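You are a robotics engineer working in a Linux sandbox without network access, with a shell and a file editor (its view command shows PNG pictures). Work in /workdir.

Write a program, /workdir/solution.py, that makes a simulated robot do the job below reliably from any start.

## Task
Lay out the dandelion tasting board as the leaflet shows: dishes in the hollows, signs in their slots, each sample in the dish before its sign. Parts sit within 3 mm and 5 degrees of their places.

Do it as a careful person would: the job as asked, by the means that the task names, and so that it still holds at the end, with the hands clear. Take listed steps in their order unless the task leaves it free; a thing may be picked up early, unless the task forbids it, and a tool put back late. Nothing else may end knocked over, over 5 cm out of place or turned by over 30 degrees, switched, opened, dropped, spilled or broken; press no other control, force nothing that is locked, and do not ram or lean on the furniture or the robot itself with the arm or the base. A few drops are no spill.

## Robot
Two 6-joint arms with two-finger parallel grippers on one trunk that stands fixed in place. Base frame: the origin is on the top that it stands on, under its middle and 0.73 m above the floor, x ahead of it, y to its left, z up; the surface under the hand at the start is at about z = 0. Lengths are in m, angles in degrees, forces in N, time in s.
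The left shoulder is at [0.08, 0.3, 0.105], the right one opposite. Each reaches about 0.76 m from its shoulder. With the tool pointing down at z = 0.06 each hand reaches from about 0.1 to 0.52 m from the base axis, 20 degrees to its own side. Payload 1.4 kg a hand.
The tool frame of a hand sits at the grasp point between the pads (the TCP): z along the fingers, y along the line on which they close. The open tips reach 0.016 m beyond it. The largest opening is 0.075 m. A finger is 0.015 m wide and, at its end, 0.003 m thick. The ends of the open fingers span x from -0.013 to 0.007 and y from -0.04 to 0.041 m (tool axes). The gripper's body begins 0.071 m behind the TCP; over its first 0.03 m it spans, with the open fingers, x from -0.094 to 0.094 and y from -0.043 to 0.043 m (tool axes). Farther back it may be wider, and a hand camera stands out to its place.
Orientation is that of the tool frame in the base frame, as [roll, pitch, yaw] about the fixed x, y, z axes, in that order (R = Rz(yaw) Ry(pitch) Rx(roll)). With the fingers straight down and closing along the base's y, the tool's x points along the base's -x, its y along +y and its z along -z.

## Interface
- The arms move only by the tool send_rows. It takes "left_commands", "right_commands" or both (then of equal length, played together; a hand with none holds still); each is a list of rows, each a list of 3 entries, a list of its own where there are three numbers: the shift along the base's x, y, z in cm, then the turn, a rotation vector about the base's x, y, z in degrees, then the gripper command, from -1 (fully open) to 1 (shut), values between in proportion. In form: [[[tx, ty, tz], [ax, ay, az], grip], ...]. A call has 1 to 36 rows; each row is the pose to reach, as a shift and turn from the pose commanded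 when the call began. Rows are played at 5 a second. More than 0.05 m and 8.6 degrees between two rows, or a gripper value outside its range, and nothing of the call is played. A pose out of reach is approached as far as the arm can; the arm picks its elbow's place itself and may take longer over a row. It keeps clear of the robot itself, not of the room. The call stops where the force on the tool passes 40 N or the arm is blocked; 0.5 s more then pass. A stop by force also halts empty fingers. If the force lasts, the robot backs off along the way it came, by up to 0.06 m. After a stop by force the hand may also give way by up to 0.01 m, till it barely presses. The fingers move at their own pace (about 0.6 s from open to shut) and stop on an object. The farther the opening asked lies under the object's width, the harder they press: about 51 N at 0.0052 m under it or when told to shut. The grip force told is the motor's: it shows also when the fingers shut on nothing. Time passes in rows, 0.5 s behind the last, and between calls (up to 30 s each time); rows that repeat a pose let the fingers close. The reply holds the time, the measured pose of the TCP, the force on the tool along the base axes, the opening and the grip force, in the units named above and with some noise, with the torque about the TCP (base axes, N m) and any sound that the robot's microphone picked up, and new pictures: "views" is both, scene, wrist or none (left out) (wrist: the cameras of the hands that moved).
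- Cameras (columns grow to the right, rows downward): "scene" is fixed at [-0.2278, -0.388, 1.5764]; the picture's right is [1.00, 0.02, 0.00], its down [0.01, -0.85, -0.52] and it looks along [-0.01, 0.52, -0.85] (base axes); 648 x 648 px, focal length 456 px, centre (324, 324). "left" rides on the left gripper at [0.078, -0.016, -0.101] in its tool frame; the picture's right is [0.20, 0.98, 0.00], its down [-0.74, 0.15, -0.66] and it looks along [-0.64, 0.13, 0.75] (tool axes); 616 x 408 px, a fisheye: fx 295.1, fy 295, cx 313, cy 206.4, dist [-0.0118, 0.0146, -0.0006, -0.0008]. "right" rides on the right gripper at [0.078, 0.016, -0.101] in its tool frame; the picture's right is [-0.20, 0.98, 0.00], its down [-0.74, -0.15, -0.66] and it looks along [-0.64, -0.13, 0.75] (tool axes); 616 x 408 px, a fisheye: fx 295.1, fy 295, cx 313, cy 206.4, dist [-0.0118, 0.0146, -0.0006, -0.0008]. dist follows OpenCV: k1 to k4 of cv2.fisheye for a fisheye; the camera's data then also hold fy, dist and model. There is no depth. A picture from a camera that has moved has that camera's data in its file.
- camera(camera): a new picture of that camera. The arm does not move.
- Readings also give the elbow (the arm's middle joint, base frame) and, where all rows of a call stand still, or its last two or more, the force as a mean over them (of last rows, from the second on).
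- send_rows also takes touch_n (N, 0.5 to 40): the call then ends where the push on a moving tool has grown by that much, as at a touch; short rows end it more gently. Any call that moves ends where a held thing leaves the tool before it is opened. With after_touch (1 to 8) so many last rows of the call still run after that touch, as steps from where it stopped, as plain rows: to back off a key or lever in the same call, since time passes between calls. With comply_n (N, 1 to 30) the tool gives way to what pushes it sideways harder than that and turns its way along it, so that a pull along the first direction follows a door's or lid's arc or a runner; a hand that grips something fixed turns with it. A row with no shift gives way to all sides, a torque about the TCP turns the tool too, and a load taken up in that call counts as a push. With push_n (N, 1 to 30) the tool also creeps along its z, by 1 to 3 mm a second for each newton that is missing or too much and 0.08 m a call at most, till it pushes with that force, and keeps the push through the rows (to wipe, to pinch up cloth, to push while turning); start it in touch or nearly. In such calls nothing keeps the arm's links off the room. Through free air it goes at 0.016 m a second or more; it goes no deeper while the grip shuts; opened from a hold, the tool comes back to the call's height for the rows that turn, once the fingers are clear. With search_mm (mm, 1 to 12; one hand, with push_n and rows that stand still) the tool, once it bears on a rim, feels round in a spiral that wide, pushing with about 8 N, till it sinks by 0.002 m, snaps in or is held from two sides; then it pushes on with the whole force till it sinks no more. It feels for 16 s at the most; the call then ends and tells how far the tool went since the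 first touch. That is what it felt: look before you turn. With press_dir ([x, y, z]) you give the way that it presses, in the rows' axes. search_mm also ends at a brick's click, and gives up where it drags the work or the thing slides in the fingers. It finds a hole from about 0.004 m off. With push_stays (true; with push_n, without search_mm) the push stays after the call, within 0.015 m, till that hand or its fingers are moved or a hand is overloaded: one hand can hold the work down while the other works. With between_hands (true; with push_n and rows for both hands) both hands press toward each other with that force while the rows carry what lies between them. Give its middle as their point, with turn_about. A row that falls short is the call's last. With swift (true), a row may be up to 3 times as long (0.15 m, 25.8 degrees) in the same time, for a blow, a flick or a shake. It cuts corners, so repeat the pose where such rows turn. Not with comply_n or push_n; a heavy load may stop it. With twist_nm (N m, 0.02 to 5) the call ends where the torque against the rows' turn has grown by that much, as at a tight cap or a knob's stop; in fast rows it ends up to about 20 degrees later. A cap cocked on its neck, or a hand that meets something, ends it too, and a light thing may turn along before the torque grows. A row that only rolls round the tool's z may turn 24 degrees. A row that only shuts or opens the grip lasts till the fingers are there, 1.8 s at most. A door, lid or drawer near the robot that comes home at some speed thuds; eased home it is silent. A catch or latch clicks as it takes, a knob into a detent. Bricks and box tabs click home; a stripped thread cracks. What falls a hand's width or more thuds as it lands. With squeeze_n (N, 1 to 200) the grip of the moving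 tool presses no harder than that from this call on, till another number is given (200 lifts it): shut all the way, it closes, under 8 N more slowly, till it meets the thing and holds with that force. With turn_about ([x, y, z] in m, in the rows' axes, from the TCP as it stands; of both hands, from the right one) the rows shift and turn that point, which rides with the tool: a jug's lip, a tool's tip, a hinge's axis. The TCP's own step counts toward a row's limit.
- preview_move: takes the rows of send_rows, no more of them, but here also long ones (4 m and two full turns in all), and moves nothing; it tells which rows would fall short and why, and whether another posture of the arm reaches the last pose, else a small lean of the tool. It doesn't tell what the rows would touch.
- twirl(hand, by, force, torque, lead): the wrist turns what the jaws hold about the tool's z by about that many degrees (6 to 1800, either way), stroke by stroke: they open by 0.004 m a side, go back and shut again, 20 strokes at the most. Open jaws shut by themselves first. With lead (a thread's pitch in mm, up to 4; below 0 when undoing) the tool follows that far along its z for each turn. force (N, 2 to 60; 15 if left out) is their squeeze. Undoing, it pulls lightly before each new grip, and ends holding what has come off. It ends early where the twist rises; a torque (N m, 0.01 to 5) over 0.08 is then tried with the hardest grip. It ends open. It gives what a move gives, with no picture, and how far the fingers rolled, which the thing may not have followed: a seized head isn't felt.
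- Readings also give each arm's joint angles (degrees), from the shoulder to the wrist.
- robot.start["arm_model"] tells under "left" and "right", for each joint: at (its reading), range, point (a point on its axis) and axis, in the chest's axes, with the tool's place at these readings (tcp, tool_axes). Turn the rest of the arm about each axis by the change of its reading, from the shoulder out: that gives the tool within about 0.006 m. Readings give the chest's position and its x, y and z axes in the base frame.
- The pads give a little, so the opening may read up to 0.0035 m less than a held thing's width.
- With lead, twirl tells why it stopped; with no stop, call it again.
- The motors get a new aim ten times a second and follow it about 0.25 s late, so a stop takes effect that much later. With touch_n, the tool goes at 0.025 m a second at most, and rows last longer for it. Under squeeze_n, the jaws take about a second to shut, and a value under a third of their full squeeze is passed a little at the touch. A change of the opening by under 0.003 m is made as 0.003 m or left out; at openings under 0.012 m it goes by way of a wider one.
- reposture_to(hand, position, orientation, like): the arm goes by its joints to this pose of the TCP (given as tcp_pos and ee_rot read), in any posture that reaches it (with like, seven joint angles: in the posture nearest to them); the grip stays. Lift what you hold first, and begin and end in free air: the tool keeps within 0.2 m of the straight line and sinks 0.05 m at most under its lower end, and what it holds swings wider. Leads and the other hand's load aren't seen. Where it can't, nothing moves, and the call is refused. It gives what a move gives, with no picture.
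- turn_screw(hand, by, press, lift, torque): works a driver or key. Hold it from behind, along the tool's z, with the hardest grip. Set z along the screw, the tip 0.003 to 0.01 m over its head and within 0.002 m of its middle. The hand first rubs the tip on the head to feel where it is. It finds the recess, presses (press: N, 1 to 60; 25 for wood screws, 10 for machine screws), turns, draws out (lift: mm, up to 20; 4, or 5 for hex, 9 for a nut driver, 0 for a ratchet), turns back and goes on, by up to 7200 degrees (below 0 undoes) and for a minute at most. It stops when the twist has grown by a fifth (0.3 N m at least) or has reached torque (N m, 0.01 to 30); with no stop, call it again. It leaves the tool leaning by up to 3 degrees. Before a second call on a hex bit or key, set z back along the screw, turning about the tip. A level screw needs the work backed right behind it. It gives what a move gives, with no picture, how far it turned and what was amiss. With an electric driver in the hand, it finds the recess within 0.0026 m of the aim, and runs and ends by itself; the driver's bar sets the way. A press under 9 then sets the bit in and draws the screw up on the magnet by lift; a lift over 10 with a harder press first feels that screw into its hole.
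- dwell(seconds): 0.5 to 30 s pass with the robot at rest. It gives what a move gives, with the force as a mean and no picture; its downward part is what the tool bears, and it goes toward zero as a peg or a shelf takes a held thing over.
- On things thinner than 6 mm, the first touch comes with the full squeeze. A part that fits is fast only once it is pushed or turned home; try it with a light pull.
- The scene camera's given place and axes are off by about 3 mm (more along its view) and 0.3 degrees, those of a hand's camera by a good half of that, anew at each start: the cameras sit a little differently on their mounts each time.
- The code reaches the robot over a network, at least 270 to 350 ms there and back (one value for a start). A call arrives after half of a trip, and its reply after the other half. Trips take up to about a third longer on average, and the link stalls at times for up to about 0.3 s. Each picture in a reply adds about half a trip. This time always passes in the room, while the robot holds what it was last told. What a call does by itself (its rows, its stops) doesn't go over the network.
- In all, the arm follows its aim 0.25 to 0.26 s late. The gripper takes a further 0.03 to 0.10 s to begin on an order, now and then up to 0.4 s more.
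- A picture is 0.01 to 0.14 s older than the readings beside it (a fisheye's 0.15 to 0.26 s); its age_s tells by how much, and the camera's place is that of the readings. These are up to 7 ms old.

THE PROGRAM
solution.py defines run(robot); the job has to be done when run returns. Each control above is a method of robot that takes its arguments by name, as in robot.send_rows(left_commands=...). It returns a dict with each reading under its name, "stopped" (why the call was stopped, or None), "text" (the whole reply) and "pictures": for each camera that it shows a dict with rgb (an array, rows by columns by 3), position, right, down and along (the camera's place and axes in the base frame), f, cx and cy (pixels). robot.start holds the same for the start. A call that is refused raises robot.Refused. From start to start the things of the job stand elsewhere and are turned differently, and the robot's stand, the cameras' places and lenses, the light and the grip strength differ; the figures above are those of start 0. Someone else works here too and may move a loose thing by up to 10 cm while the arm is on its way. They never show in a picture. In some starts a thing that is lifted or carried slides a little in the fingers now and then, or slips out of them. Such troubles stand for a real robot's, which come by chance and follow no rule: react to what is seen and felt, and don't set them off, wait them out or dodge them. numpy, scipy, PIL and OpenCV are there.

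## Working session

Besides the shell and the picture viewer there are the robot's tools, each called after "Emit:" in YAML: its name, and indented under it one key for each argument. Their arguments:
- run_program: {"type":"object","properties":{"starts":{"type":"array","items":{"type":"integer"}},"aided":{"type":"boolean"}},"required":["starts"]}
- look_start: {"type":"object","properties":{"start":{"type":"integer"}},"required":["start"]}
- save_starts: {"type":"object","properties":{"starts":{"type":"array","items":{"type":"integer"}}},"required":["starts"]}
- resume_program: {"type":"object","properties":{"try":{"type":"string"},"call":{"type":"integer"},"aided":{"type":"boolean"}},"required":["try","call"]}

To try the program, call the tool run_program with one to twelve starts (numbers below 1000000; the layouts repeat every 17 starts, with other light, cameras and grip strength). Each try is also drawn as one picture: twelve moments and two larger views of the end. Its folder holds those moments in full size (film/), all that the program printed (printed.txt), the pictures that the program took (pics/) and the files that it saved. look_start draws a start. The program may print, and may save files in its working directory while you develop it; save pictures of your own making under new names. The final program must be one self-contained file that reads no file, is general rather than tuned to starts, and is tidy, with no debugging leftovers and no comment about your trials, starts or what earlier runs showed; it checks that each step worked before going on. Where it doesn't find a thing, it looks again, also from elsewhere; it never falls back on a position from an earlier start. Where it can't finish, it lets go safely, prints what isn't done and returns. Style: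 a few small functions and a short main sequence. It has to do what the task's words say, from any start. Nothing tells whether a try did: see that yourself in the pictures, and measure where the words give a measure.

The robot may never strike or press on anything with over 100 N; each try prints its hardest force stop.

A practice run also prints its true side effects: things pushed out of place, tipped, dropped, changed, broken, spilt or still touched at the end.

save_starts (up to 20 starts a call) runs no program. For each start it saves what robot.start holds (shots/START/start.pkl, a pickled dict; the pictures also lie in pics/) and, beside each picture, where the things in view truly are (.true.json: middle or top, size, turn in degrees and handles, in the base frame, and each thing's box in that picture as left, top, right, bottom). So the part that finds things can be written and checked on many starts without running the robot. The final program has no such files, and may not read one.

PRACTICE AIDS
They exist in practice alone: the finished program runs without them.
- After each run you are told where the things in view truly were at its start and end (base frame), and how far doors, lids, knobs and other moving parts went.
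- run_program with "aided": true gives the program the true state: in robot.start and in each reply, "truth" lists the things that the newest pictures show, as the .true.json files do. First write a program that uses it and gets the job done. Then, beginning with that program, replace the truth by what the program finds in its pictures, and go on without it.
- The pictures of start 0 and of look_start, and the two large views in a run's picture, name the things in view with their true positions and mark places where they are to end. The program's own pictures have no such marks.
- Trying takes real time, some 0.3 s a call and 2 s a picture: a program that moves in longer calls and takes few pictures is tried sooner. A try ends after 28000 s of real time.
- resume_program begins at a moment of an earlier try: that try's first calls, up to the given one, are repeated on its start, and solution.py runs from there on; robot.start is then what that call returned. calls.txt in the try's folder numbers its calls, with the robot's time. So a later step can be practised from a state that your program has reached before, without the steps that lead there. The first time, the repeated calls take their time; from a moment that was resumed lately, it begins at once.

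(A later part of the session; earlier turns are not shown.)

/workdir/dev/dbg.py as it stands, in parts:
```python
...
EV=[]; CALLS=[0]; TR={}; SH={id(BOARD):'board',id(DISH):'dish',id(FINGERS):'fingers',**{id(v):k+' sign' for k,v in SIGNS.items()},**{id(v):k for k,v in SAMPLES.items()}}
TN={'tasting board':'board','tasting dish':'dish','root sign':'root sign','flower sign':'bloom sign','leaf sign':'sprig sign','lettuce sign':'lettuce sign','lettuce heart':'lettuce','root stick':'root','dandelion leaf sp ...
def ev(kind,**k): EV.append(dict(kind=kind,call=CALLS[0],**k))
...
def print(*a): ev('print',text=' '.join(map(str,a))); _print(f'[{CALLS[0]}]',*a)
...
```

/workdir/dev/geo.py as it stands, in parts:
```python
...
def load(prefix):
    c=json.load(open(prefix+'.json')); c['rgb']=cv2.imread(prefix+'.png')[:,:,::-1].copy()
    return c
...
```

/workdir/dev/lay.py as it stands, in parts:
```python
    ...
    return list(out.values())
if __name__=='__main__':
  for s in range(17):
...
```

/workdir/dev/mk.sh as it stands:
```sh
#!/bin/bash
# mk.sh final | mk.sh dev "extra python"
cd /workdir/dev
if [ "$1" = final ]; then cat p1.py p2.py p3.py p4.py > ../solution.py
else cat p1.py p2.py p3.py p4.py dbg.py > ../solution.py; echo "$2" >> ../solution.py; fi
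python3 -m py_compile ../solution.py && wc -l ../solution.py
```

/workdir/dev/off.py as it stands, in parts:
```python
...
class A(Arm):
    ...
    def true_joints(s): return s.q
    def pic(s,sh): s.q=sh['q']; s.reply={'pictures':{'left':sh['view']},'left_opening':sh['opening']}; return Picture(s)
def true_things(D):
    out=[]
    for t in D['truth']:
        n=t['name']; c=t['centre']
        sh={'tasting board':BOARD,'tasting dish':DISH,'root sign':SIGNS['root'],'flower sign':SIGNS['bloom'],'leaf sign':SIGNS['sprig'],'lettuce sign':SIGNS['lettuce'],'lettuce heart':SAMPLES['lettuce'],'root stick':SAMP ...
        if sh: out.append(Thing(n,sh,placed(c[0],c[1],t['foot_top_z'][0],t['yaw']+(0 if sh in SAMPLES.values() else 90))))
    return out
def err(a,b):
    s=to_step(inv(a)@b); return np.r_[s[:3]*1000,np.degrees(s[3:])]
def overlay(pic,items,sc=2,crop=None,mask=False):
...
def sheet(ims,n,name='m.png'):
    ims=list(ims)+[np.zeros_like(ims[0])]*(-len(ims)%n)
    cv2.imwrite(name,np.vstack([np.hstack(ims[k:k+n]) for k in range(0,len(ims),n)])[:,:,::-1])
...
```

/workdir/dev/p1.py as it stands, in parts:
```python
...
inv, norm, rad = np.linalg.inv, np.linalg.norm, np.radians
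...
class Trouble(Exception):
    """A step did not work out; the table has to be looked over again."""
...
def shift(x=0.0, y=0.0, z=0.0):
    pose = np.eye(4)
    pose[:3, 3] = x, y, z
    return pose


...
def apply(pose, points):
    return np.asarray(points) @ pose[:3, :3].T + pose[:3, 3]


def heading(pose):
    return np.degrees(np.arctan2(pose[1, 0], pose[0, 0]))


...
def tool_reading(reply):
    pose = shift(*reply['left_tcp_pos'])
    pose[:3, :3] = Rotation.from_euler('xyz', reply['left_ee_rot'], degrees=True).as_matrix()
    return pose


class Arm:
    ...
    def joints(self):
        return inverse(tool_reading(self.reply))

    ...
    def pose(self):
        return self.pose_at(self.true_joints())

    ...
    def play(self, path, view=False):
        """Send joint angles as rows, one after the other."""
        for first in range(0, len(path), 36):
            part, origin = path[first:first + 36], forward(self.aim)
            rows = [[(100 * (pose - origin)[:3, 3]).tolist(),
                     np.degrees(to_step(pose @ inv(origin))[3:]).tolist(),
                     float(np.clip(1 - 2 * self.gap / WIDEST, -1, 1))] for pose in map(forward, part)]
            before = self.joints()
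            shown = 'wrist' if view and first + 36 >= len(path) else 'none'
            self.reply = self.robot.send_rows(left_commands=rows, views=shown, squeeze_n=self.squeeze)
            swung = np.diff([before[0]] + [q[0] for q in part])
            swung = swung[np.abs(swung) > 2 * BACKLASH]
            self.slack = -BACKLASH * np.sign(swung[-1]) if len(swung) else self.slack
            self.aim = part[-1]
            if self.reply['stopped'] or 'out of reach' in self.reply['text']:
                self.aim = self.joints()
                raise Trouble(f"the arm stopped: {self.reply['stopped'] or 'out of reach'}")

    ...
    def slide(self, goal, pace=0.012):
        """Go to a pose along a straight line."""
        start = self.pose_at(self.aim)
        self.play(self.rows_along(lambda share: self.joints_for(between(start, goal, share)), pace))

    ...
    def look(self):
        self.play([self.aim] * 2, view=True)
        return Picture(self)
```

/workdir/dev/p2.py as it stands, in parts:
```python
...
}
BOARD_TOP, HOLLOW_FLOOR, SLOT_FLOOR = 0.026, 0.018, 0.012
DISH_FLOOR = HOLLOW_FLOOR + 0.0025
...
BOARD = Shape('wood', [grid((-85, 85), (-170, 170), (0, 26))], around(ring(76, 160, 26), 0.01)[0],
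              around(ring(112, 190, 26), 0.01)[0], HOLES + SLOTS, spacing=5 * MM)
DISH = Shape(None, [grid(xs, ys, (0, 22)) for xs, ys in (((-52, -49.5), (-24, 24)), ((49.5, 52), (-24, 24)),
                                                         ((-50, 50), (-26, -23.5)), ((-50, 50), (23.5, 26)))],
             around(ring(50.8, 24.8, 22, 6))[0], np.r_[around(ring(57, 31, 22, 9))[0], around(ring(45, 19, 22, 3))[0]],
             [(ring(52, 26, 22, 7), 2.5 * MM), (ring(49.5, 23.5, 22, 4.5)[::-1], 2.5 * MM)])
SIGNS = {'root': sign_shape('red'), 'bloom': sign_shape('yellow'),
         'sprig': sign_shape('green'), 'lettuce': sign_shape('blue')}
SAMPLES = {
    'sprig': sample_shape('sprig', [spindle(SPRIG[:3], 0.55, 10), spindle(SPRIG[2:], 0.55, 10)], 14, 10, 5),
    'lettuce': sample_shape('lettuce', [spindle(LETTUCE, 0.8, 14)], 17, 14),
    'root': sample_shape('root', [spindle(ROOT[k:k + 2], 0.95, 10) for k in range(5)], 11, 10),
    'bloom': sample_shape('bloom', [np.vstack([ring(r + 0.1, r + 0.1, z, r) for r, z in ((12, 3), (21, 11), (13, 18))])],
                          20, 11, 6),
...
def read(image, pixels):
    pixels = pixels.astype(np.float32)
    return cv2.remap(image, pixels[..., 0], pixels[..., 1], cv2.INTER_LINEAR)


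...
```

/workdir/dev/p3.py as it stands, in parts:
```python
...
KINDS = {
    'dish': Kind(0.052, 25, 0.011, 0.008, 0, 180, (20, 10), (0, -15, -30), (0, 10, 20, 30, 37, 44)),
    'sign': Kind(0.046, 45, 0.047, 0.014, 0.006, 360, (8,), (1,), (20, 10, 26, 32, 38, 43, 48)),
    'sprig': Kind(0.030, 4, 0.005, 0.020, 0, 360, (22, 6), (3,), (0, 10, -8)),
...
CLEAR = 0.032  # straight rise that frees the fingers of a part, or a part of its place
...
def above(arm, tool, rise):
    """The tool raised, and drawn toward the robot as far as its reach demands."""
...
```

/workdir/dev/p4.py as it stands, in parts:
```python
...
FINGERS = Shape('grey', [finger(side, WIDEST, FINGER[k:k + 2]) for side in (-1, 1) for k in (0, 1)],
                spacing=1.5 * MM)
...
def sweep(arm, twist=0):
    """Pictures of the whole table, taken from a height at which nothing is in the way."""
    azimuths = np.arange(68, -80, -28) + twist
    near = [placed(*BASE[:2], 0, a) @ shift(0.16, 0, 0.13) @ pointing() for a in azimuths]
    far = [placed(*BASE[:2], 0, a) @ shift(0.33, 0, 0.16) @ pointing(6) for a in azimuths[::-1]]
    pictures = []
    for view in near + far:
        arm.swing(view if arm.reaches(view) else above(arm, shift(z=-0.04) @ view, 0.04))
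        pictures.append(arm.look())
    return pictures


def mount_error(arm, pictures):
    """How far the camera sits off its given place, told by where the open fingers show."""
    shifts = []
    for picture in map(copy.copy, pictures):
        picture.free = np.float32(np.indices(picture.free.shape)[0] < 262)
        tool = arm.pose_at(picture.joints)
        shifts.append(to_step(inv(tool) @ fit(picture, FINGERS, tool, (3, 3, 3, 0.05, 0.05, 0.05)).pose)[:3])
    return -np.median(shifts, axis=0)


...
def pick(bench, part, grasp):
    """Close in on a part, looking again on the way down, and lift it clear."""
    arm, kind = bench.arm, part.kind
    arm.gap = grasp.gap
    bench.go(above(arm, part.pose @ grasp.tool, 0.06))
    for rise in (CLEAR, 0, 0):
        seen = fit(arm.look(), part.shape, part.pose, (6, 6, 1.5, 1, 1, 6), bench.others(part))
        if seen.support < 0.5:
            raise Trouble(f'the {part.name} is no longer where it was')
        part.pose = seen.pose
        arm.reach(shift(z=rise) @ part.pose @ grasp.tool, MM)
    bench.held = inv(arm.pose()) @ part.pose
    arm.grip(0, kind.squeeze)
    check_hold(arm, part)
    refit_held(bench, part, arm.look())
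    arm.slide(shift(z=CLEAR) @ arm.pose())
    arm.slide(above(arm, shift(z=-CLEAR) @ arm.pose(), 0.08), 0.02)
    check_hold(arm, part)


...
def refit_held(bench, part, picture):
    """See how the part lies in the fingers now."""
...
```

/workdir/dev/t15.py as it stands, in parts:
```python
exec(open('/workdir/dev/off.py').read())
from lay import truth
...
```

View /workdir/start0/pics/000_scene.png

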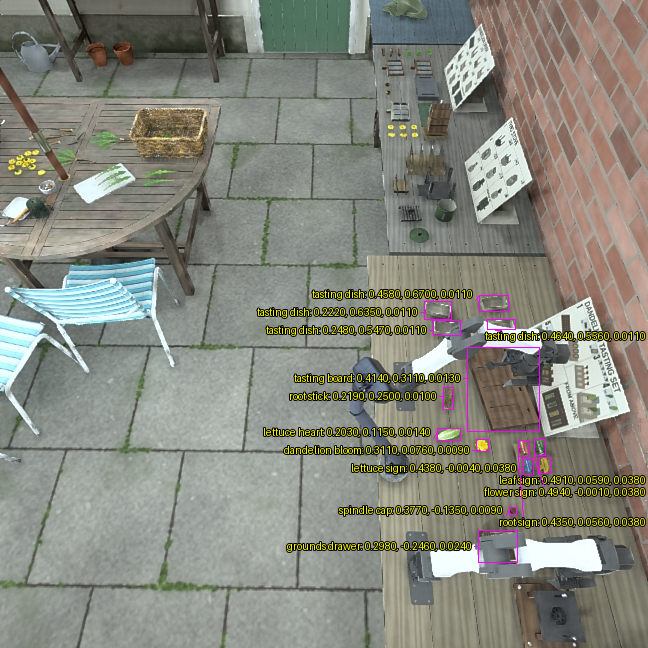

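View /workdir/runs/010_start0/film.png

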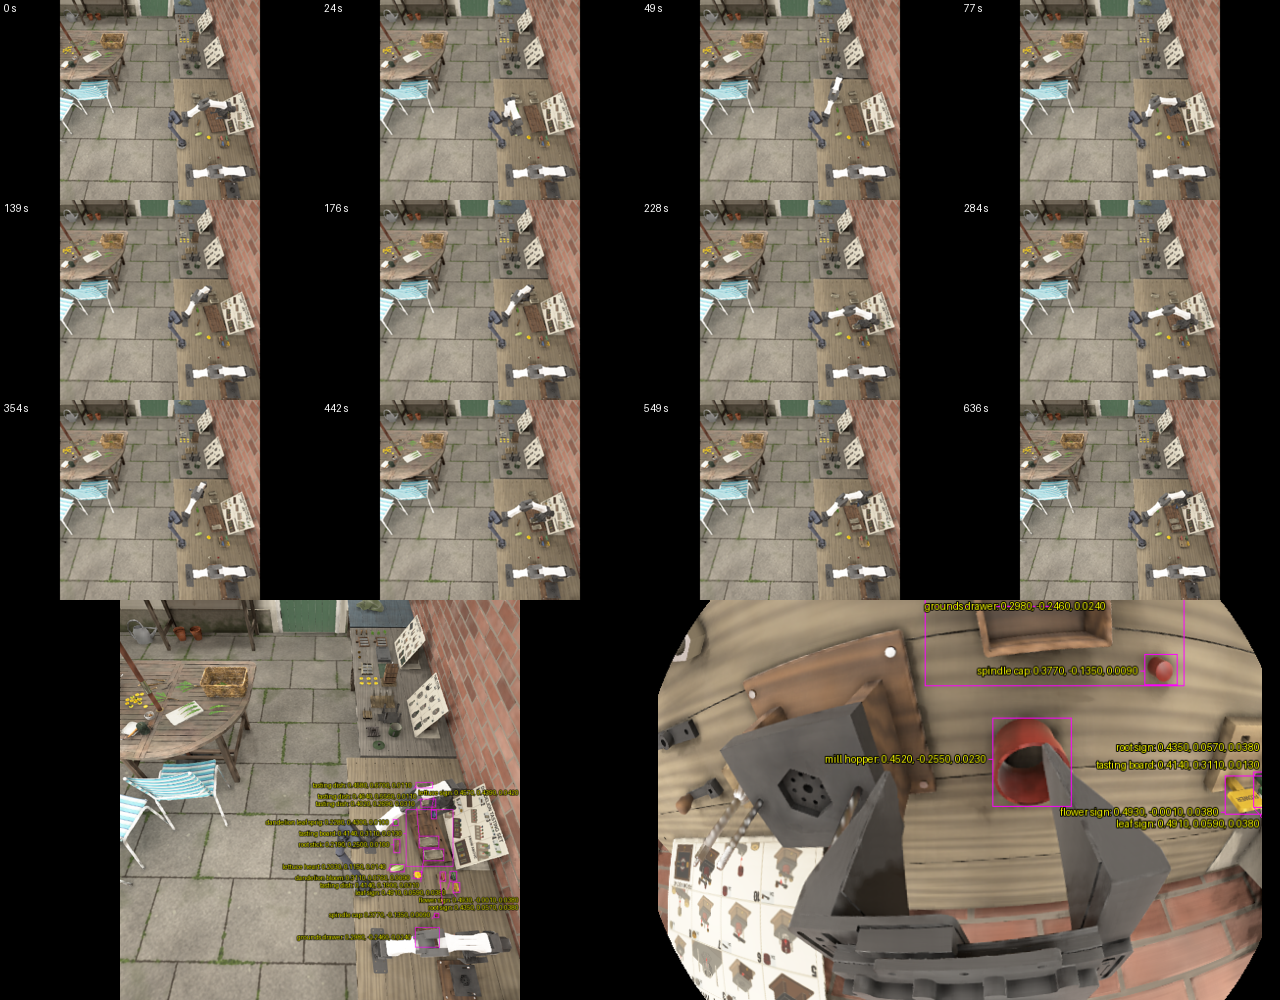

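```bash
cd /workdir/dev; cat > ev.py <<'E'
exec(open('/workdir/dev/off.py').read())
SHP={'board':BOARD,'dish':DISH,'fingers':FINGERS,**{k+' sign':v for k,v in SIGNS.items()},**SAMPLES}
TN={'tasting board':'board','tasting dish':'dish','root sign':'root sign','flower sign':'bloom sign','leaf sign':'sprig sign','lettuce sign':'lettuce sign','lettuce heart':'lettuce','root stick':'root','dandelion leaf sprig':'sprig','dandelion bloom':'bloom'}
class Run:
    def __init__(s,name):
        name=glob.glob(f'/workdir/runs/{name}*')[0]; s.name=name
        s.D=pickle.load(open(name+'/ev.pkl','rb')); s.ev=s.D['ev']; s.a=A(s.D['state']); s.pics={e['call']:e for e in s.ev if e['kind']=='pic'}
    def pic(s,c):
        e=s.pics[c]; p=s.a.pic(dict(q=e['q'],opening=e['opening'],view={**e['view'],'rgb':cv2.imdecode(e['view']['rgb'],1)})); p.id=c; return p
    def truth(s,c,shape,near):
        T=[t for t in s.pics[c]['truth'] or () if TN.get(t['name'])==shape]
        return min(T,key=lambda t:norm(np.array(t['centre'][:2])-near[:2,3]),default=None)
    def log(s,lo=0,hi=9999,calls=False):
        for e in s.ev:
            if not lo<=e['call']<=hi: continue
            k=e['kind']
            if k=='lay': print(e['call'],'LAY',e['name'])
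            if k=='print': print(e['call'],'PRINT',e['text'])
            if k=='reach': print(e['call'],'  reach',e['calls'],e['miss']*1000,'goal',e['goal'][:3,3]*1000,'tilt %.0f'%np.degrees(np.arccos(-e['goal'][2,2])))
            if k=='call' and (calls or e['reply']['stopped'] or 'heard' in e['reply']['text'] or 'grip' in e['who']):
                r=e['reply']; print(e['call'],'   call',e['n'],'/'.join(e['who'][-4:-1]),np.array(r['left_tcp_pos'])*1000,'F',r['left_wrist_force'],'op',r['left_opening'],r['left_grip_force'],r['stopped'] or '')
            if k=='fit' and e['who'] not in ('<listcomp>','<genexpr>','mount_error'):
                t=s.truth(e['pic'],e['shape'],e['pose']); x=''
                if t:
                    c=apply(e['pose'],(0,0,SHP[e['shape']].high[2]/2)); x='err %s %.1f tilt %s/%.1f'%((c-t['centre'])*1000,(heading(e['pose'])-t['yaw']-(0 if e['shape'] in SAMPLES else 90)+90)%180-90,t.get('tilt'),np.degrees(np.arccos(min(1,e['pose'][2,2]))))
                print(e['call'],'  fit',e['who'],e['shape'],'s%.2f n%d'%(e['support'],e['count']),'moved',err(e['start'],e['pose']).round(1),x)
    def show(s,calls,sc=1,crop=None,n=3):
        ims=[]
        for c in calls:
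            p=s.pic(c); F=[e for e in s.ev if e['kind']=='fit' and e['pic']==c and e['shape']!='fingers']
            im=overlay(p,[(SHP[e['shape']],e['pose'],(255,0,255) if e['shape']!='board' else (0,255,255)) for e in F],sc,None)
            if crop: x,y,w,h=[int(v*sc) for v in crop]; im=im[y:y+h,x:x+w].copy()
            cv2.putText(im,str(c),(3,14),0,.5,(255,255,0),1); ims.append(im)
        sheet(ims,n)
if __name__=='__main__' and len(sys.argv)>1:
    R=Run(sys.argv[1]); R.log(*[int(v) for v in sys.argv[2:]])
E
python3 ev.py 010 30 | cut -c1-190
```

```text
34   fit sightings board s1.00 n210 moved [ 1.2  0.  -1.   0.2  0.1 -0.1] err [ 0.92 -0.12 -1.04] -0.0 tilt 0/0.2
34   fit sightings board s0.99 n351 moved [ 0.4  0.3 -0.3  0.2 -0.3  0.1] err [-0.04 -0.01 -0.35] 0.2 tilt 0/0.4
34   fit sightings board s0.97 n381 moved [-0.2 -0.1 -0.3 -0.2  0.2 -0.1] err [-0.47 -0.37 -0.35] -0.0 tilt 0/0.3
34   fit sightings board s0.95 n386 moved [ 0.   0.4 -0.3  0.1  0.5  0.1] err [-0.23  0.04 -0.32] 0.2 tilt 0/0.5
34   fit sightings board s0.98 n430 moved [ 0.2  0.1 -0.7  0.4  0.6  0.4] err [ 0.01 -0.23 -0.7 ] 0.5 tilt 0/0.7
34   fit sightings board s1.00 n318 moved [ 1.5  0.  -0.6  0.2  0.3 -0. ] err [ 1.24 -0.09 -0.6 ] 0.1 tilt 0/0.3
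34   fit sightings board s0.90 n64 moved [ 6.2  3.7 -0.9  1.9  0.2  1. ] err [ 5.34  3.93 -0.96] 1.1 tilt 0/1.9
34   fit sightings board s0.98 n344 moved [ 0.7 -0.6 -0.7 -0.1 -0.3 -0. ] err [ 0.45 -0.82 -0.66] 0.0 tilt 0/0.3
34   fit sightings board s0.93 n526 moved [-0.1 -0.2  0.4 -0.  -0.1 -0. ] err [-0.44 -0.51  0.39] 0.1 tilt 0/0.1
34   fit sightings board s0.99 n482 moved [-0.3  0.2  0.4 -0.1 -0.2  0. ] err [-0.73 -0.14  0.36] 0.1 tilt 0/0.2
34   fit sightings board s1.00 n229 moved [-0.1  0.1  0.3  0.  -0.3  0. ] err [-0.55 -0.23  0.31] 0.1 tilt 0/0.3
34   fit sightings board s0.00 n0 moved [0. 0. 0. 0. 0. 0.] err [-0.32 -0.31  0.  ] 0.1 tilt 0/0.0
34   fit sightings board s0.99 n395 moved [ 0.4  0.9  0.4  0.1 -0.2 -0. ] err [-0.15  0.64  0.36] 0.0 tilt 0/0.2
34   fit sightings board s0.99 n445 moved [ 0.4 -0.8  0.  -0.1 -0.3 -0.1] err [ 0.08 -1.05  0.  ] 0.0 tilt 0/0.4
34   fit sightings board s0.99 n541 moved [ 1.8  0.9  0.9  0.1 -0.2  0.1] err [1.24 0.88 0.95] 0.2 tilt 0/0.2
34   fit sightings board s0.94 n477 moved [-0.7  0.7  0.6  0.   0.2  0.1] err [-1.13  0.31  0.57] 0.2 tilt 0/0.2
34   fit sightings board s0.95 n450 moved [ 0.1 -0.9 -0.  -0.  -0.2  0.1] err [-0.08 -1.19 -0.03] 0.2 tilt 0/0.2
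34 LAY dish
38   fit pick dish s0.95 n222 moved [-0.7  0.7  0.2 -0.1  0.  -0.1] err [-3.79 -0.78  0.23] 0.1 tilt 0/0.2
46   reach 8 [-0.51  0.72 -0.38] goal [244.27 546.23  59.23] tilt 0
47   fit pick dish s0.85 n199 moved [-0.2  0.5  0.2 -0.1  0.1  0.3] err [-3.93 -0.18  0.44] 0.4 tilt 0/0.4
49   reach 2 [-0.67  0.41  0.22] goal [244.16 546.86  27.44] tilt 0
50   fit pick dish s0.70 n162 moved [ 0.6  0.   0.1 -0.2  0.1 -0.1] err [-3.29 -0.18  0.49] 0.3 tilt 0/0.5
52   reach 2 [-0.82  0.27 -0.35] goal [244.83 546.91  27.49] tilt 1
53    call 7 lay/pick/grip [250.  544.5  24.9] F [-0.4, 1.4, 0.3] op 0.0516 23.2 
54   fit refit_held dish s0.63 n119 moved [ 1.3  1.2 -2.2 -1.3 -1.7  0.1] err [-2.07  1.47 -1.41] 0.5 tilt 0/2.1
57    call 22 go/travel/swing [280.9 519.4 102.9] F [0.0, 1.1, 1.0] op 0.0327 0.2 stopped in row 5 (left hand): the held thing left the tool; the commanded pose is now the measured one
57 PRINT the arm stopped: stopped in row 5 (left hand): the held thing left the tool; the commanded pose is now the measured one
58    call 7 lay/let_go/grip [280.9 519.4 102.8] F [0.4, -0.5, -0.8] op 0.0378 0.0 
64   fit pick dish s0.95 n222 moved [-0.6  1.   0.   0.   0.1  0. ] err [-2.93 -0.49  0.14] -0.0 tilt 0/0.3
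66   reach 2 [-0.6   0.31  0.17] goal [256.15 538.57  59.14] tilt 0
67   fit pick dish s0.87 n202 moved [-0.8  0.8  0.5  0.   0.3  0.5] err [-3.58  0.32  0.65] 0.5 tilt 0/0.6
71   reach 4 [-0.18  0.84  0.13] goal [255.58 539.36  27.65] tilt 1
72   fit pick dish s0.74 n173 moved [ 0.9  0.2 -0.1 -0.3 -0.1 -0. ] err [-2.67  0.51  0.58] 0.4 tilt 0/0.7
76   reach 4 [-0.07  0.95 -0.06] goal [256.46 539.65  27.58] tilt 1
77    call 7 lay/pick/grip [262.1 537.3  24.9] F [-0.5, 0.6, 0.6] op 0.0516 23.3 
78   fit refit_held dish s0.51 n96 moved [ 2.3  2.3 -0.4 -1.1 -4.4  0.1] err [-0.88  1.55  0.  ] 0.7 tilt 0/4.3
82   fit refit_held dish s0.52 n99 moved [-0.3 -0.3 -1.5  0.2 -3.2  1.5] err [0.04 0.61 4.03] 1.8 tilt 2/3.5
82   fit sight_board board s0.75 n292 moved [-1.9  0.1  0.3 -0.1  0.1  0. ] err [-2.39 -0.08  0.34] 0.2 tilt 0/0.2
90   reach 8 [0.3  0.46 0.67] goal [414.78 188.44  67.52] tilt 8
91   fit refit_held dish s0.63 n124 moved [-1.4 -0.1 -5.3 -0.7  4.  -1.4] err [-0.26  2.02  0.  ] 0.9 tilt 5/4.2
91   fit sight_board board s0.98 n398 moved [-1.9  1.5  1.  -0.   0.1  0.2] err [-2.63  1.26  0.99] 0.4 tilt 0/0.1
99   reach 8 [0.16 1.3  0.19] goal [414.   189.3   65.34] tilt 4
100   fit refit_held dish s0.66 n131 moved [ 0.3  0.1 -0.5  0.1 -0.3 -0.2] err [ 0.55  2.43 -1.2 ] 0.2 tilt 2/0.4
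100   fit sight_board board s0.94 n410 moved [-1.2  1.7  0.9 -0.  -0.   0.2] err [-1.95  1.62  0.92] 0.4 tilt 0/0.0
108   reach 8 [0.6  1.25 1.2 ] goal [414.51 189.58  64.68] tilt 4
109   fit refit_held dish s0.65 n129 moved [ 0.1  0.  -0.1  0.1 -0.1 -0. ] err [ 0.42  2.58 -0.94] 0.4 tilt 2/0.1
109   fit sight_board board s0.95 n414 moved [-1.1  1.5  1.  -0.   0.   0.2] err [-1.83  1.37  1.  ] 0.3 tilt 0/0.1
117   reach 8 [0.35 0.82 0.65] goal [414.59 189.36  53.94] tilt 4
118   fit refit_held dish s0.67 n132 moved [-0.3 -0.1  0.2 -0.1 -0.3 -0.1] err [ 0.08  1.75 -1.09] 0.6 tilt 2/0.7
119    call 7 put/let_go/grip [413.4 191.   53. ] F [-0.4, 1.0, -0.9] op 0.0564 0.2 
123 LAY dish
127   fit pick dish s0.95 n222 moved [-0.5  1.1 -0.3 -0.2  0.  -0.3] err [-4.86 -0.93  0.58] 0.2 tilt 0/0.4
135   reach 8 [-0.83  0.4  -0.53] goal [217.2  634.14  59.58] tilt 0
136   fit pick dish s0.87 n203 moved [-1.   0.5  0.6  0.1  0.3  0.1] err [-5.66 -0.25  1.23] 0.2 tilt 0/0.5
144   reach 8 [-1.21  0.71  0.24] goal [216.47 634.78  28.23] tilt 0
145   fit pick dish s0.64 n148 moved [ 0.2  0.8 -0.3 -0.1 -0.2  0.8] err [-5.32  0.45  0.96] 1.0 tilt 0/0.4
153   reach 8 [-0.91  0.37 -0.93] goal [216.76 635.52  27.96] tilt 0
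154    call 7 lay/pick/grip [223.4 633.4  24.9] F [0.0, 0.1, -0.3] op 0.0516 25.0 
155   fit refit_held dish s0.57 n106 moved [ 1.8  1.3 -2.  -0.9 -1.3 -0.3] err [-3.84  0.39 -0.94] 0.7 tilt 0/1.7
159   fit refit_held dish s0.57 n106 moved [ 0.7  0.2  0.5  0.1 -1.2  0.2] err [ 0.26  2.05 -0.61] 0.5 tilt 1/1.4
159   fit sight_board board s0.81 n343 moved [-1.2  0.8  0.6 -0.1  0.   0.1] err [-1.83  0.71  0.62] 0.3 tilt 0/0.1
167   reach 8 [-0.52  1.32 -0.84] goal [398.93 267.29  66.33] tilt 3
168   fit refit_held dish s0.63 n119 moved [-0.5  0.  -1.   0.3  1.2 -0.2] err [ 0.07  2.63 -2.1 ] 0.2 tilt 3/1.3
168   fit sight_board board s0.90 n322 moved [-0.3  1.6  0.6 -0.   0.2  0.3] err [-1.02  1.6   0.58] 0.5 tilt 0/0.2
176   reach 8 [0.15 1.61 0.55] goal [399.87 268.21  59.21] tilt 2
177   fit refit_held dish s0.61 n114 moved [ 0.1  0.2 -0.2  0.5 -0.1 -0.1] err [ 1.14  2.9  -2.01] 0.6 tilt 2/0.4
177   fit sight_board board s0.88 n314 moved [ 0.9  1.3  0.6 -0.1  0.1  0.4] err [0.21 1.51 0.62] 0.6 tilt 0/0.1
185   reach 8 [-0.06  0.65 -0.77] goal [401.   268.18  58.48] tilt 1
186   fit refit_held dish s0.63 n119 moved [ 0.1  0.  -0.1  0.1 -0.   0. ] err [ 1.1   2.78 -2.17] 0.7 tilt 1/0.1
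186   fit sight_board board s0.92 n331 moved [ 0.2  1.1  0.6 -0.1  0.   0.3] err [-0.49  1.26  0.58] 0.4 tilt 0/0.1
194   reach 8 [0.51 1.64 0.18] goal [400.1  267.98  47.52] tilt 1
195   fit refit_held dish s0.65 n122 moved [ 0. -0.  0. -0. -0. -0.] err [ 0.9   2.23 -2.05] 0.6 tilt 1/0.2
196    call 7 put/let_go/grip [400.2 268.4  45.6] F [0.3, -0.1, -0.3] op 0.0567 0.1 
200 LAY dish
200 LAY dish
200 LAY lettuce sign
204   fit pick lettuce sign s1.00 n151 moved [ 0.2  1.8 -0.1 -0.2  0.5 -1.1] err [ 3.37  1.67 -0.52] 0.2 tilt 0/1.0
212   reach 8 [0.42 2.32 2.24] goal [437.41  -2.66  99.58] tilt 19
213   fit pick lettuce sign s1.00 n153 moved [ 0.7  0.7  0.2 -0.2  0.6  0.2] err [ 4.38  2.5  -0.32] 0.4 tilt 0/1.6
221   reach 8 [ 0.81  2.26 -1.46] goal [438.74  -1.74  67.82] tilt 18
222   fit pick lettuce sign s0.98 n131 moved [-1.3 -0.7  1.3  0.1  0.7  0.4] err [3.55 1.69 0.96] 0.7 tilt 0/2.2
230   reach 8 [1.87 0.9  1.63] goal [438.26  -2.61  69.14] tilt 18
231    call 7 lay/pick/grip [437.8   0.6  67.2] F [0.8, -1.3, 0.6] op 0.0451 41.2 
232   fit refit_held lettuce sign s0.98 n105 moved [-1.4  0.2 -0.4 -0.4  2.  -0.2] err [3.32 1.07 0.6 ] 0.5 tilt 0/4.1
236   fit refit_held lettuce sign s0.98 n144 moved [ 3.9  0.6  1.3  0.5 -5.6  0.6] err [-0.03  0.82  1.11] 0.6 tilt 4/5.1
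236   fit sight_board board s0.98 n219 moved [ 1.4 -0.   0.8  0.1 -0.1  0.1] err [0.91 0.29 0.82] 0.2 tilt 0/0.1
244   reach 8 [-0.3   1.73 -0.13] goal [455.15 439.4  102.23] tilt 17
245   fit refit_held lettuce sign s0.95 n140 moved [-0.1  0.2  0.   0.3 -0.   0.4] err [-1.03  2.43  1.06] 1.8 tilt 1/0.5
245   fit sight_board board s0.98 n221 moved [ 1.4  1.8  0.6 -0.  -0.2  0.3] err [0.6  2.13 0.64] 0.5 tilt 0/0.2
253   reach 8 [-1.35  0.66 -0.09] goal [454.31 441.62  93.92] tilt 17
254   fit refit_held lettuce sign s0.90 n133 moved [ 0.1  0.1 -0.1  0.   0.1  0.5] err [-0.7   2.34  0.56] 2.3 tilt 2/0.1
254   fit sight_board board s0.99 n208 moved [ 1.1  1.7  0.6 -0.  -0.2  0.2] err [0.28 1.98 0.57] 0.4 tilt 0/0.2
262   reach 8 [-0.7   0.89  1.06] goal [453.96 441.39  92.96] tilt 17
263   fit refit_held lettuce sign s0.90 n132 moved [ 0.   0.  -0.   0.1  0.1  0.3] err [-0.21  2.28  0.74] 2.0 tilt 1/0.1
263   fit sight_board board s0.99 n216 moved [ 1.4  1.8  0.6  0.  -0.2  0.2] err [0.55 2.09 0.55] 0.4 tilt 0/0.2
271   reach 8 [ 0.55  1.82 -1.28] goal [454.13 441.52  76.08] tilt 17
272   fit refit_held lettuce sign s0.96 n104 moved [-3.7 -0.2 -0.4  0.1  4.5 -0.6] err [-1.82  2.81  0.06] 2.1 tilt 1/4.1
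273    call 7 put/let_go/grip [457.5 440.5  71.1] F [0.9, 0.0, 0.4] op 0.05 0.0 
277 LAY root sign
277 LAY bloom sign
277 LAY sprig sign
277 LAY sprig
277 LAY lettuce
277 LAY root
277 LAY bloom
```

```bash
cd /workdir/dev; python3 - <<'E'
exec(open('ev.py').read().split("if __name__")[0])
R=Run('010'); R.show([54,109,222,232,263,272],sc=2,crop=(170,40,300,260),n=3)
E
```

```text
(no output)
```

View /workdir/dev/m.png

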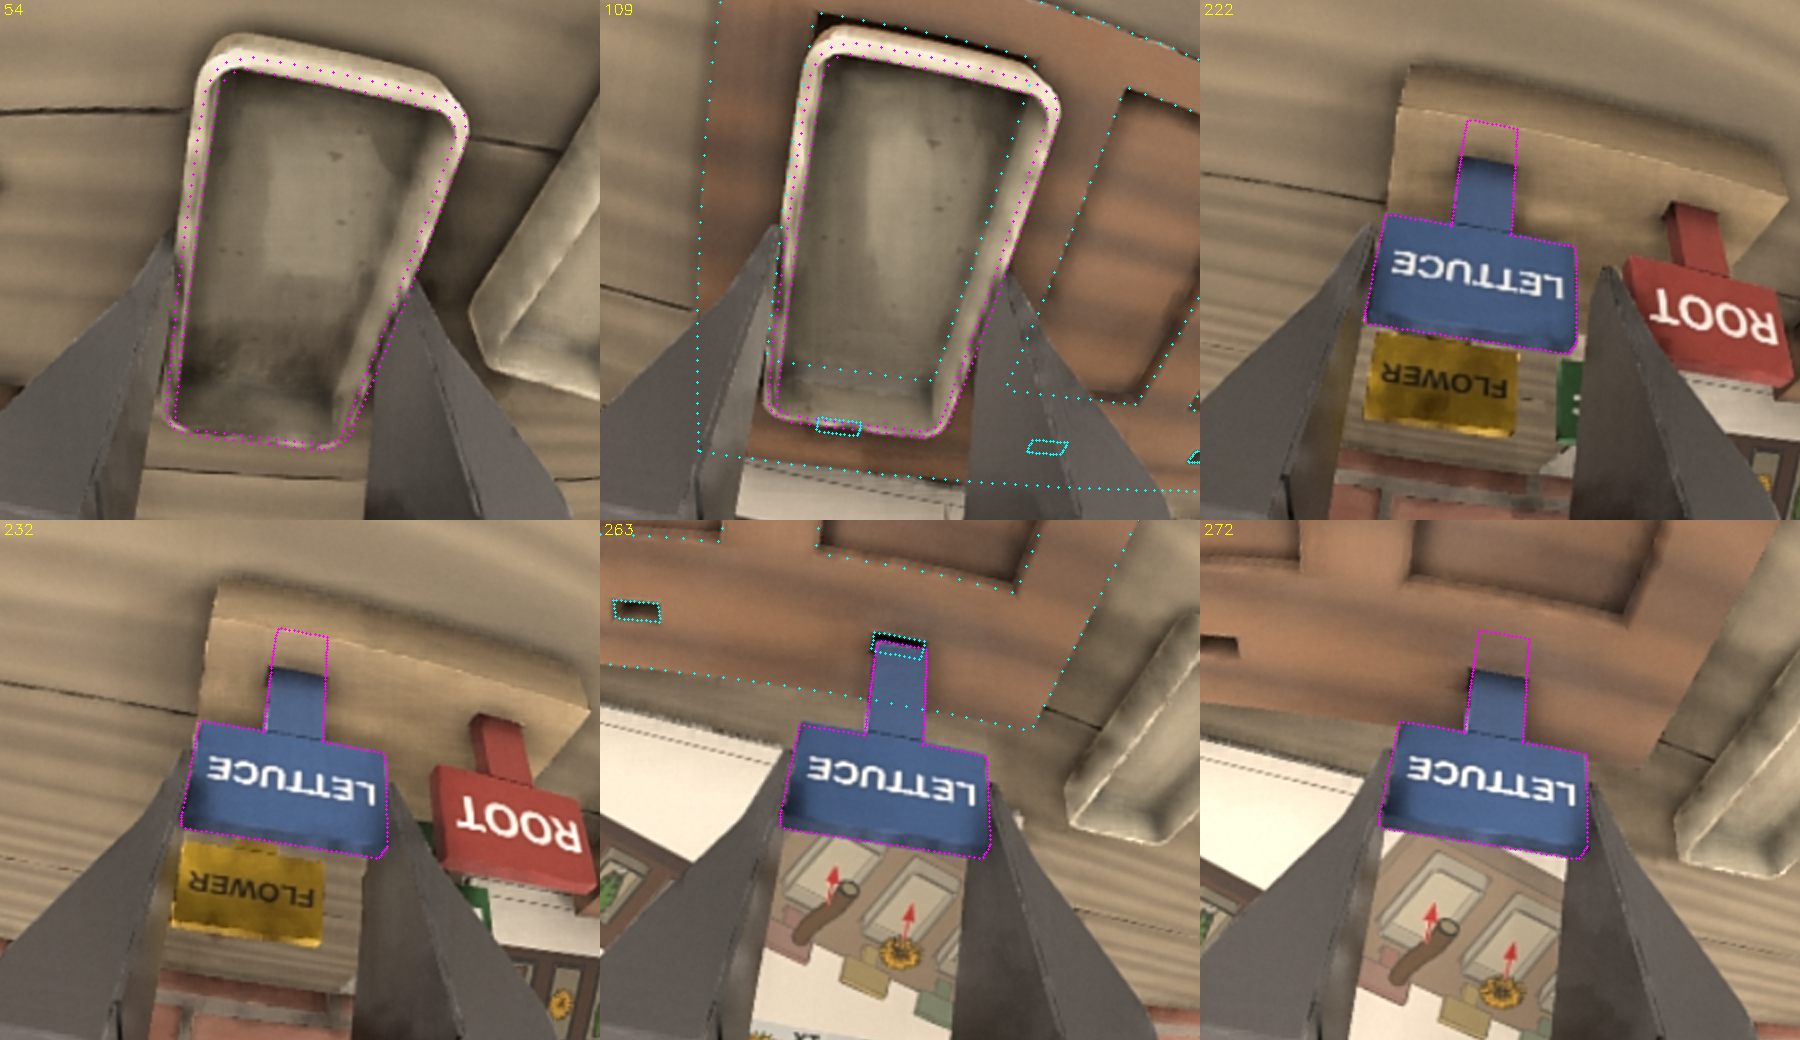

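```bash
cd /workdir/dev; python3 - <<'E'
import re
def sub(f,a,b):
    s=open(f).read(); assert a in s,(f,a); open(f,'w').write(s.replace(a,b))
sub('p1.py',"            self.aim = self.joints()\n            if apart","            self.aim, self.slack = self.joints(), 0.0\n            if apart")
sub('p2.py',"0.026, 0.018, 0.012","0.026, 0.020, 0.010")
sub('p3.py',"0.011, 0.008, 0, 180","0.011, 0.006, 0, 180")
sub('p3.py',"0.047, 0.014, 0.006","0.047, 0.016, 0.006")
sub('p4.py',"    refit_held(bench, part, arm.look())\n    arm.slide(shift(z=CLEAR) @ arm.pose())\n    arm.slide(above(arm, shift(z=-CLEAR) @ arm.pose(), 0.08), 0.02)","    arm.look()\n    arm.slide(shift(z=CLEAR) @ arm.pose())\n    refit_held(bench, part, arm.look())\n    arm.slide(above(arm, shift(z=-CLEAR) @ arm.pose(), 0.08), 0.02)")
sub('p4.py',"if seen.support < 0.5:\n        raise Trouble(f'the {part.name} has shifted","if seen.support < 0.35:\n        raise Trouble(f'the {part.name} has shifted")
E
python3 t14.py; ./mk.sh dev
```

```text
0 [0.75 0.04 0.03] [-0.75  1.26  0.  ] 2/0 3/0 1/-0 1/0 3/0 3/3 1/1 0/1 3/-1 3/-1 2/1 2/-7 34s
     d0c0 d0c0 d10c10 d20c30 l20c0 r20c0 b26c6 s20c0 s-0c1>(0.21,0.42,137) s0c1 l0c1 r0c1 b0c0 1s
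11 [0.68 0.11 0.06] [ 4.97 -3.87  0.  ] 1/-0 2/0 1/-0 MISSING 1/1 2/3 1/2 2/3 4/-3 3/1 1/0 3/-3 31s
     d0c0 d0c0 d10c10 l20c0 r20c0 b26c6 s20c0 s-0c1>(0.21,0.46,126) s0c1 l0c1 r0c1 b0c0 1s
12 [ 0.55 -0.02  0.02] [ -1.71 -13.39   0.  ] 3/-0 3/1 2/-0 2/0 1/2 3/2 3/10 2/1 1/-1 3/-3 3/0 2/-5 31s
     d0c0 d0c0 d0c0 d0c0 lettuce sign FAIL r43c23 bloom sign FAIL sprig sign FAIL s0c1 l0c1 r-0c1>(0.22,0.19,-134) r0c1 b0c0 1s
15 [ 0.41  0.02 -0.  ] [1.58 0.63 0.  ] 1/-0 1/-0 1/0 2/1 1/2 2/3 1/1 2/2 1/-2 0/-1 2/0 2/-4 30s
     d0c0 d0c0 d20c20 d37c37>(0.30,0.62,53) d0c0 l20c0 r20c0 s20c0 b26c6 s0c1 l0c1 r0c1 b0c0 2s
2 [0.53 0.02 0.05] [ 1.73 -1.6   0.  ] 1/0 2/0 1/0 2/-0 2/-1 2/6 3/5 2/3 2/-1 1/-5 2/1 2/4 32s
     d0c0 d0c0 d0c0 d0c0 l32c12 r26c6 b43c23 s38c18 s0c1 l0c1 r0c1 b0c0 0s
20 [ 0.57  0.02 -0.01] [ 3.25 -1.77  0.  ] 2/-0 2/0 3/-0 1/0 1/-0 1/4 1/-2 1/2 2/-1 1/-0 1/1 3/2 34s
     d0c0 d0c0 d0c0 d20c20 l20c0 r20c0 b20c0 s20c0 s0c1 l0c1 r0c1 b0c0 0s
5 [ 0.76  0.04 -0.  ] [ 2.41 -1.73  0.  ] 1/-1 0/-0 1/-1 1/-1 2/-1 1/-4 2/-0 0/-4 29/177 2/-1 2/0 1/-4 33s
     d0c0 d0c5 d0c0 d0c36 r20c0 l20c0 s20c0 b20c0 s0c1 l0c1 r0c1 b0c0 0s
8 [ 0.53 -0.08 -0.03] [-1.79  4.81  0.  ] 1/0 1/1 2/-0 2/0 3/5 2/6 2/4 2/8 3/-2 3/-0 4/0 3/-2 32s
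     d0c0 d0c0 d0c0 d0c0 l38c18 r26c6 b48c28 s38c18 s0c1 l0c1 r-0c1>(0.20,0.09,44) r0c1 b0c0 1s
9 [0.46 0.07 0.08] [ 4.8  -2.38  0.  ] 2/0 2/-0 1/-0 1/0 3/2 4/5 3/3 3/3 2/-2 2/-0 2/0 3/2 33s
     d0c0 d0c0 d10c10 d20c20 lettuce sign FAIL r20c0 bloom sign FAIL s26c6 s-0c1>(0.21,0.42,117) s0c1 l0c1 r0c1 b0c0 1s
1002 ../solution.py
```

```bash
cd /workdir/dev; ./mk.sh dev; grep -n "slack = self.joints\|0.026, 0.020" ../solution.py
```

```text
1002 ../solution.py
204:            self.aim, self.slack = self.joints(), 0.0
228:BOARD_TOP, HOLLOW_FLOOR, SLOT_FLOOR = 0.026, 0.020, 0.010
```

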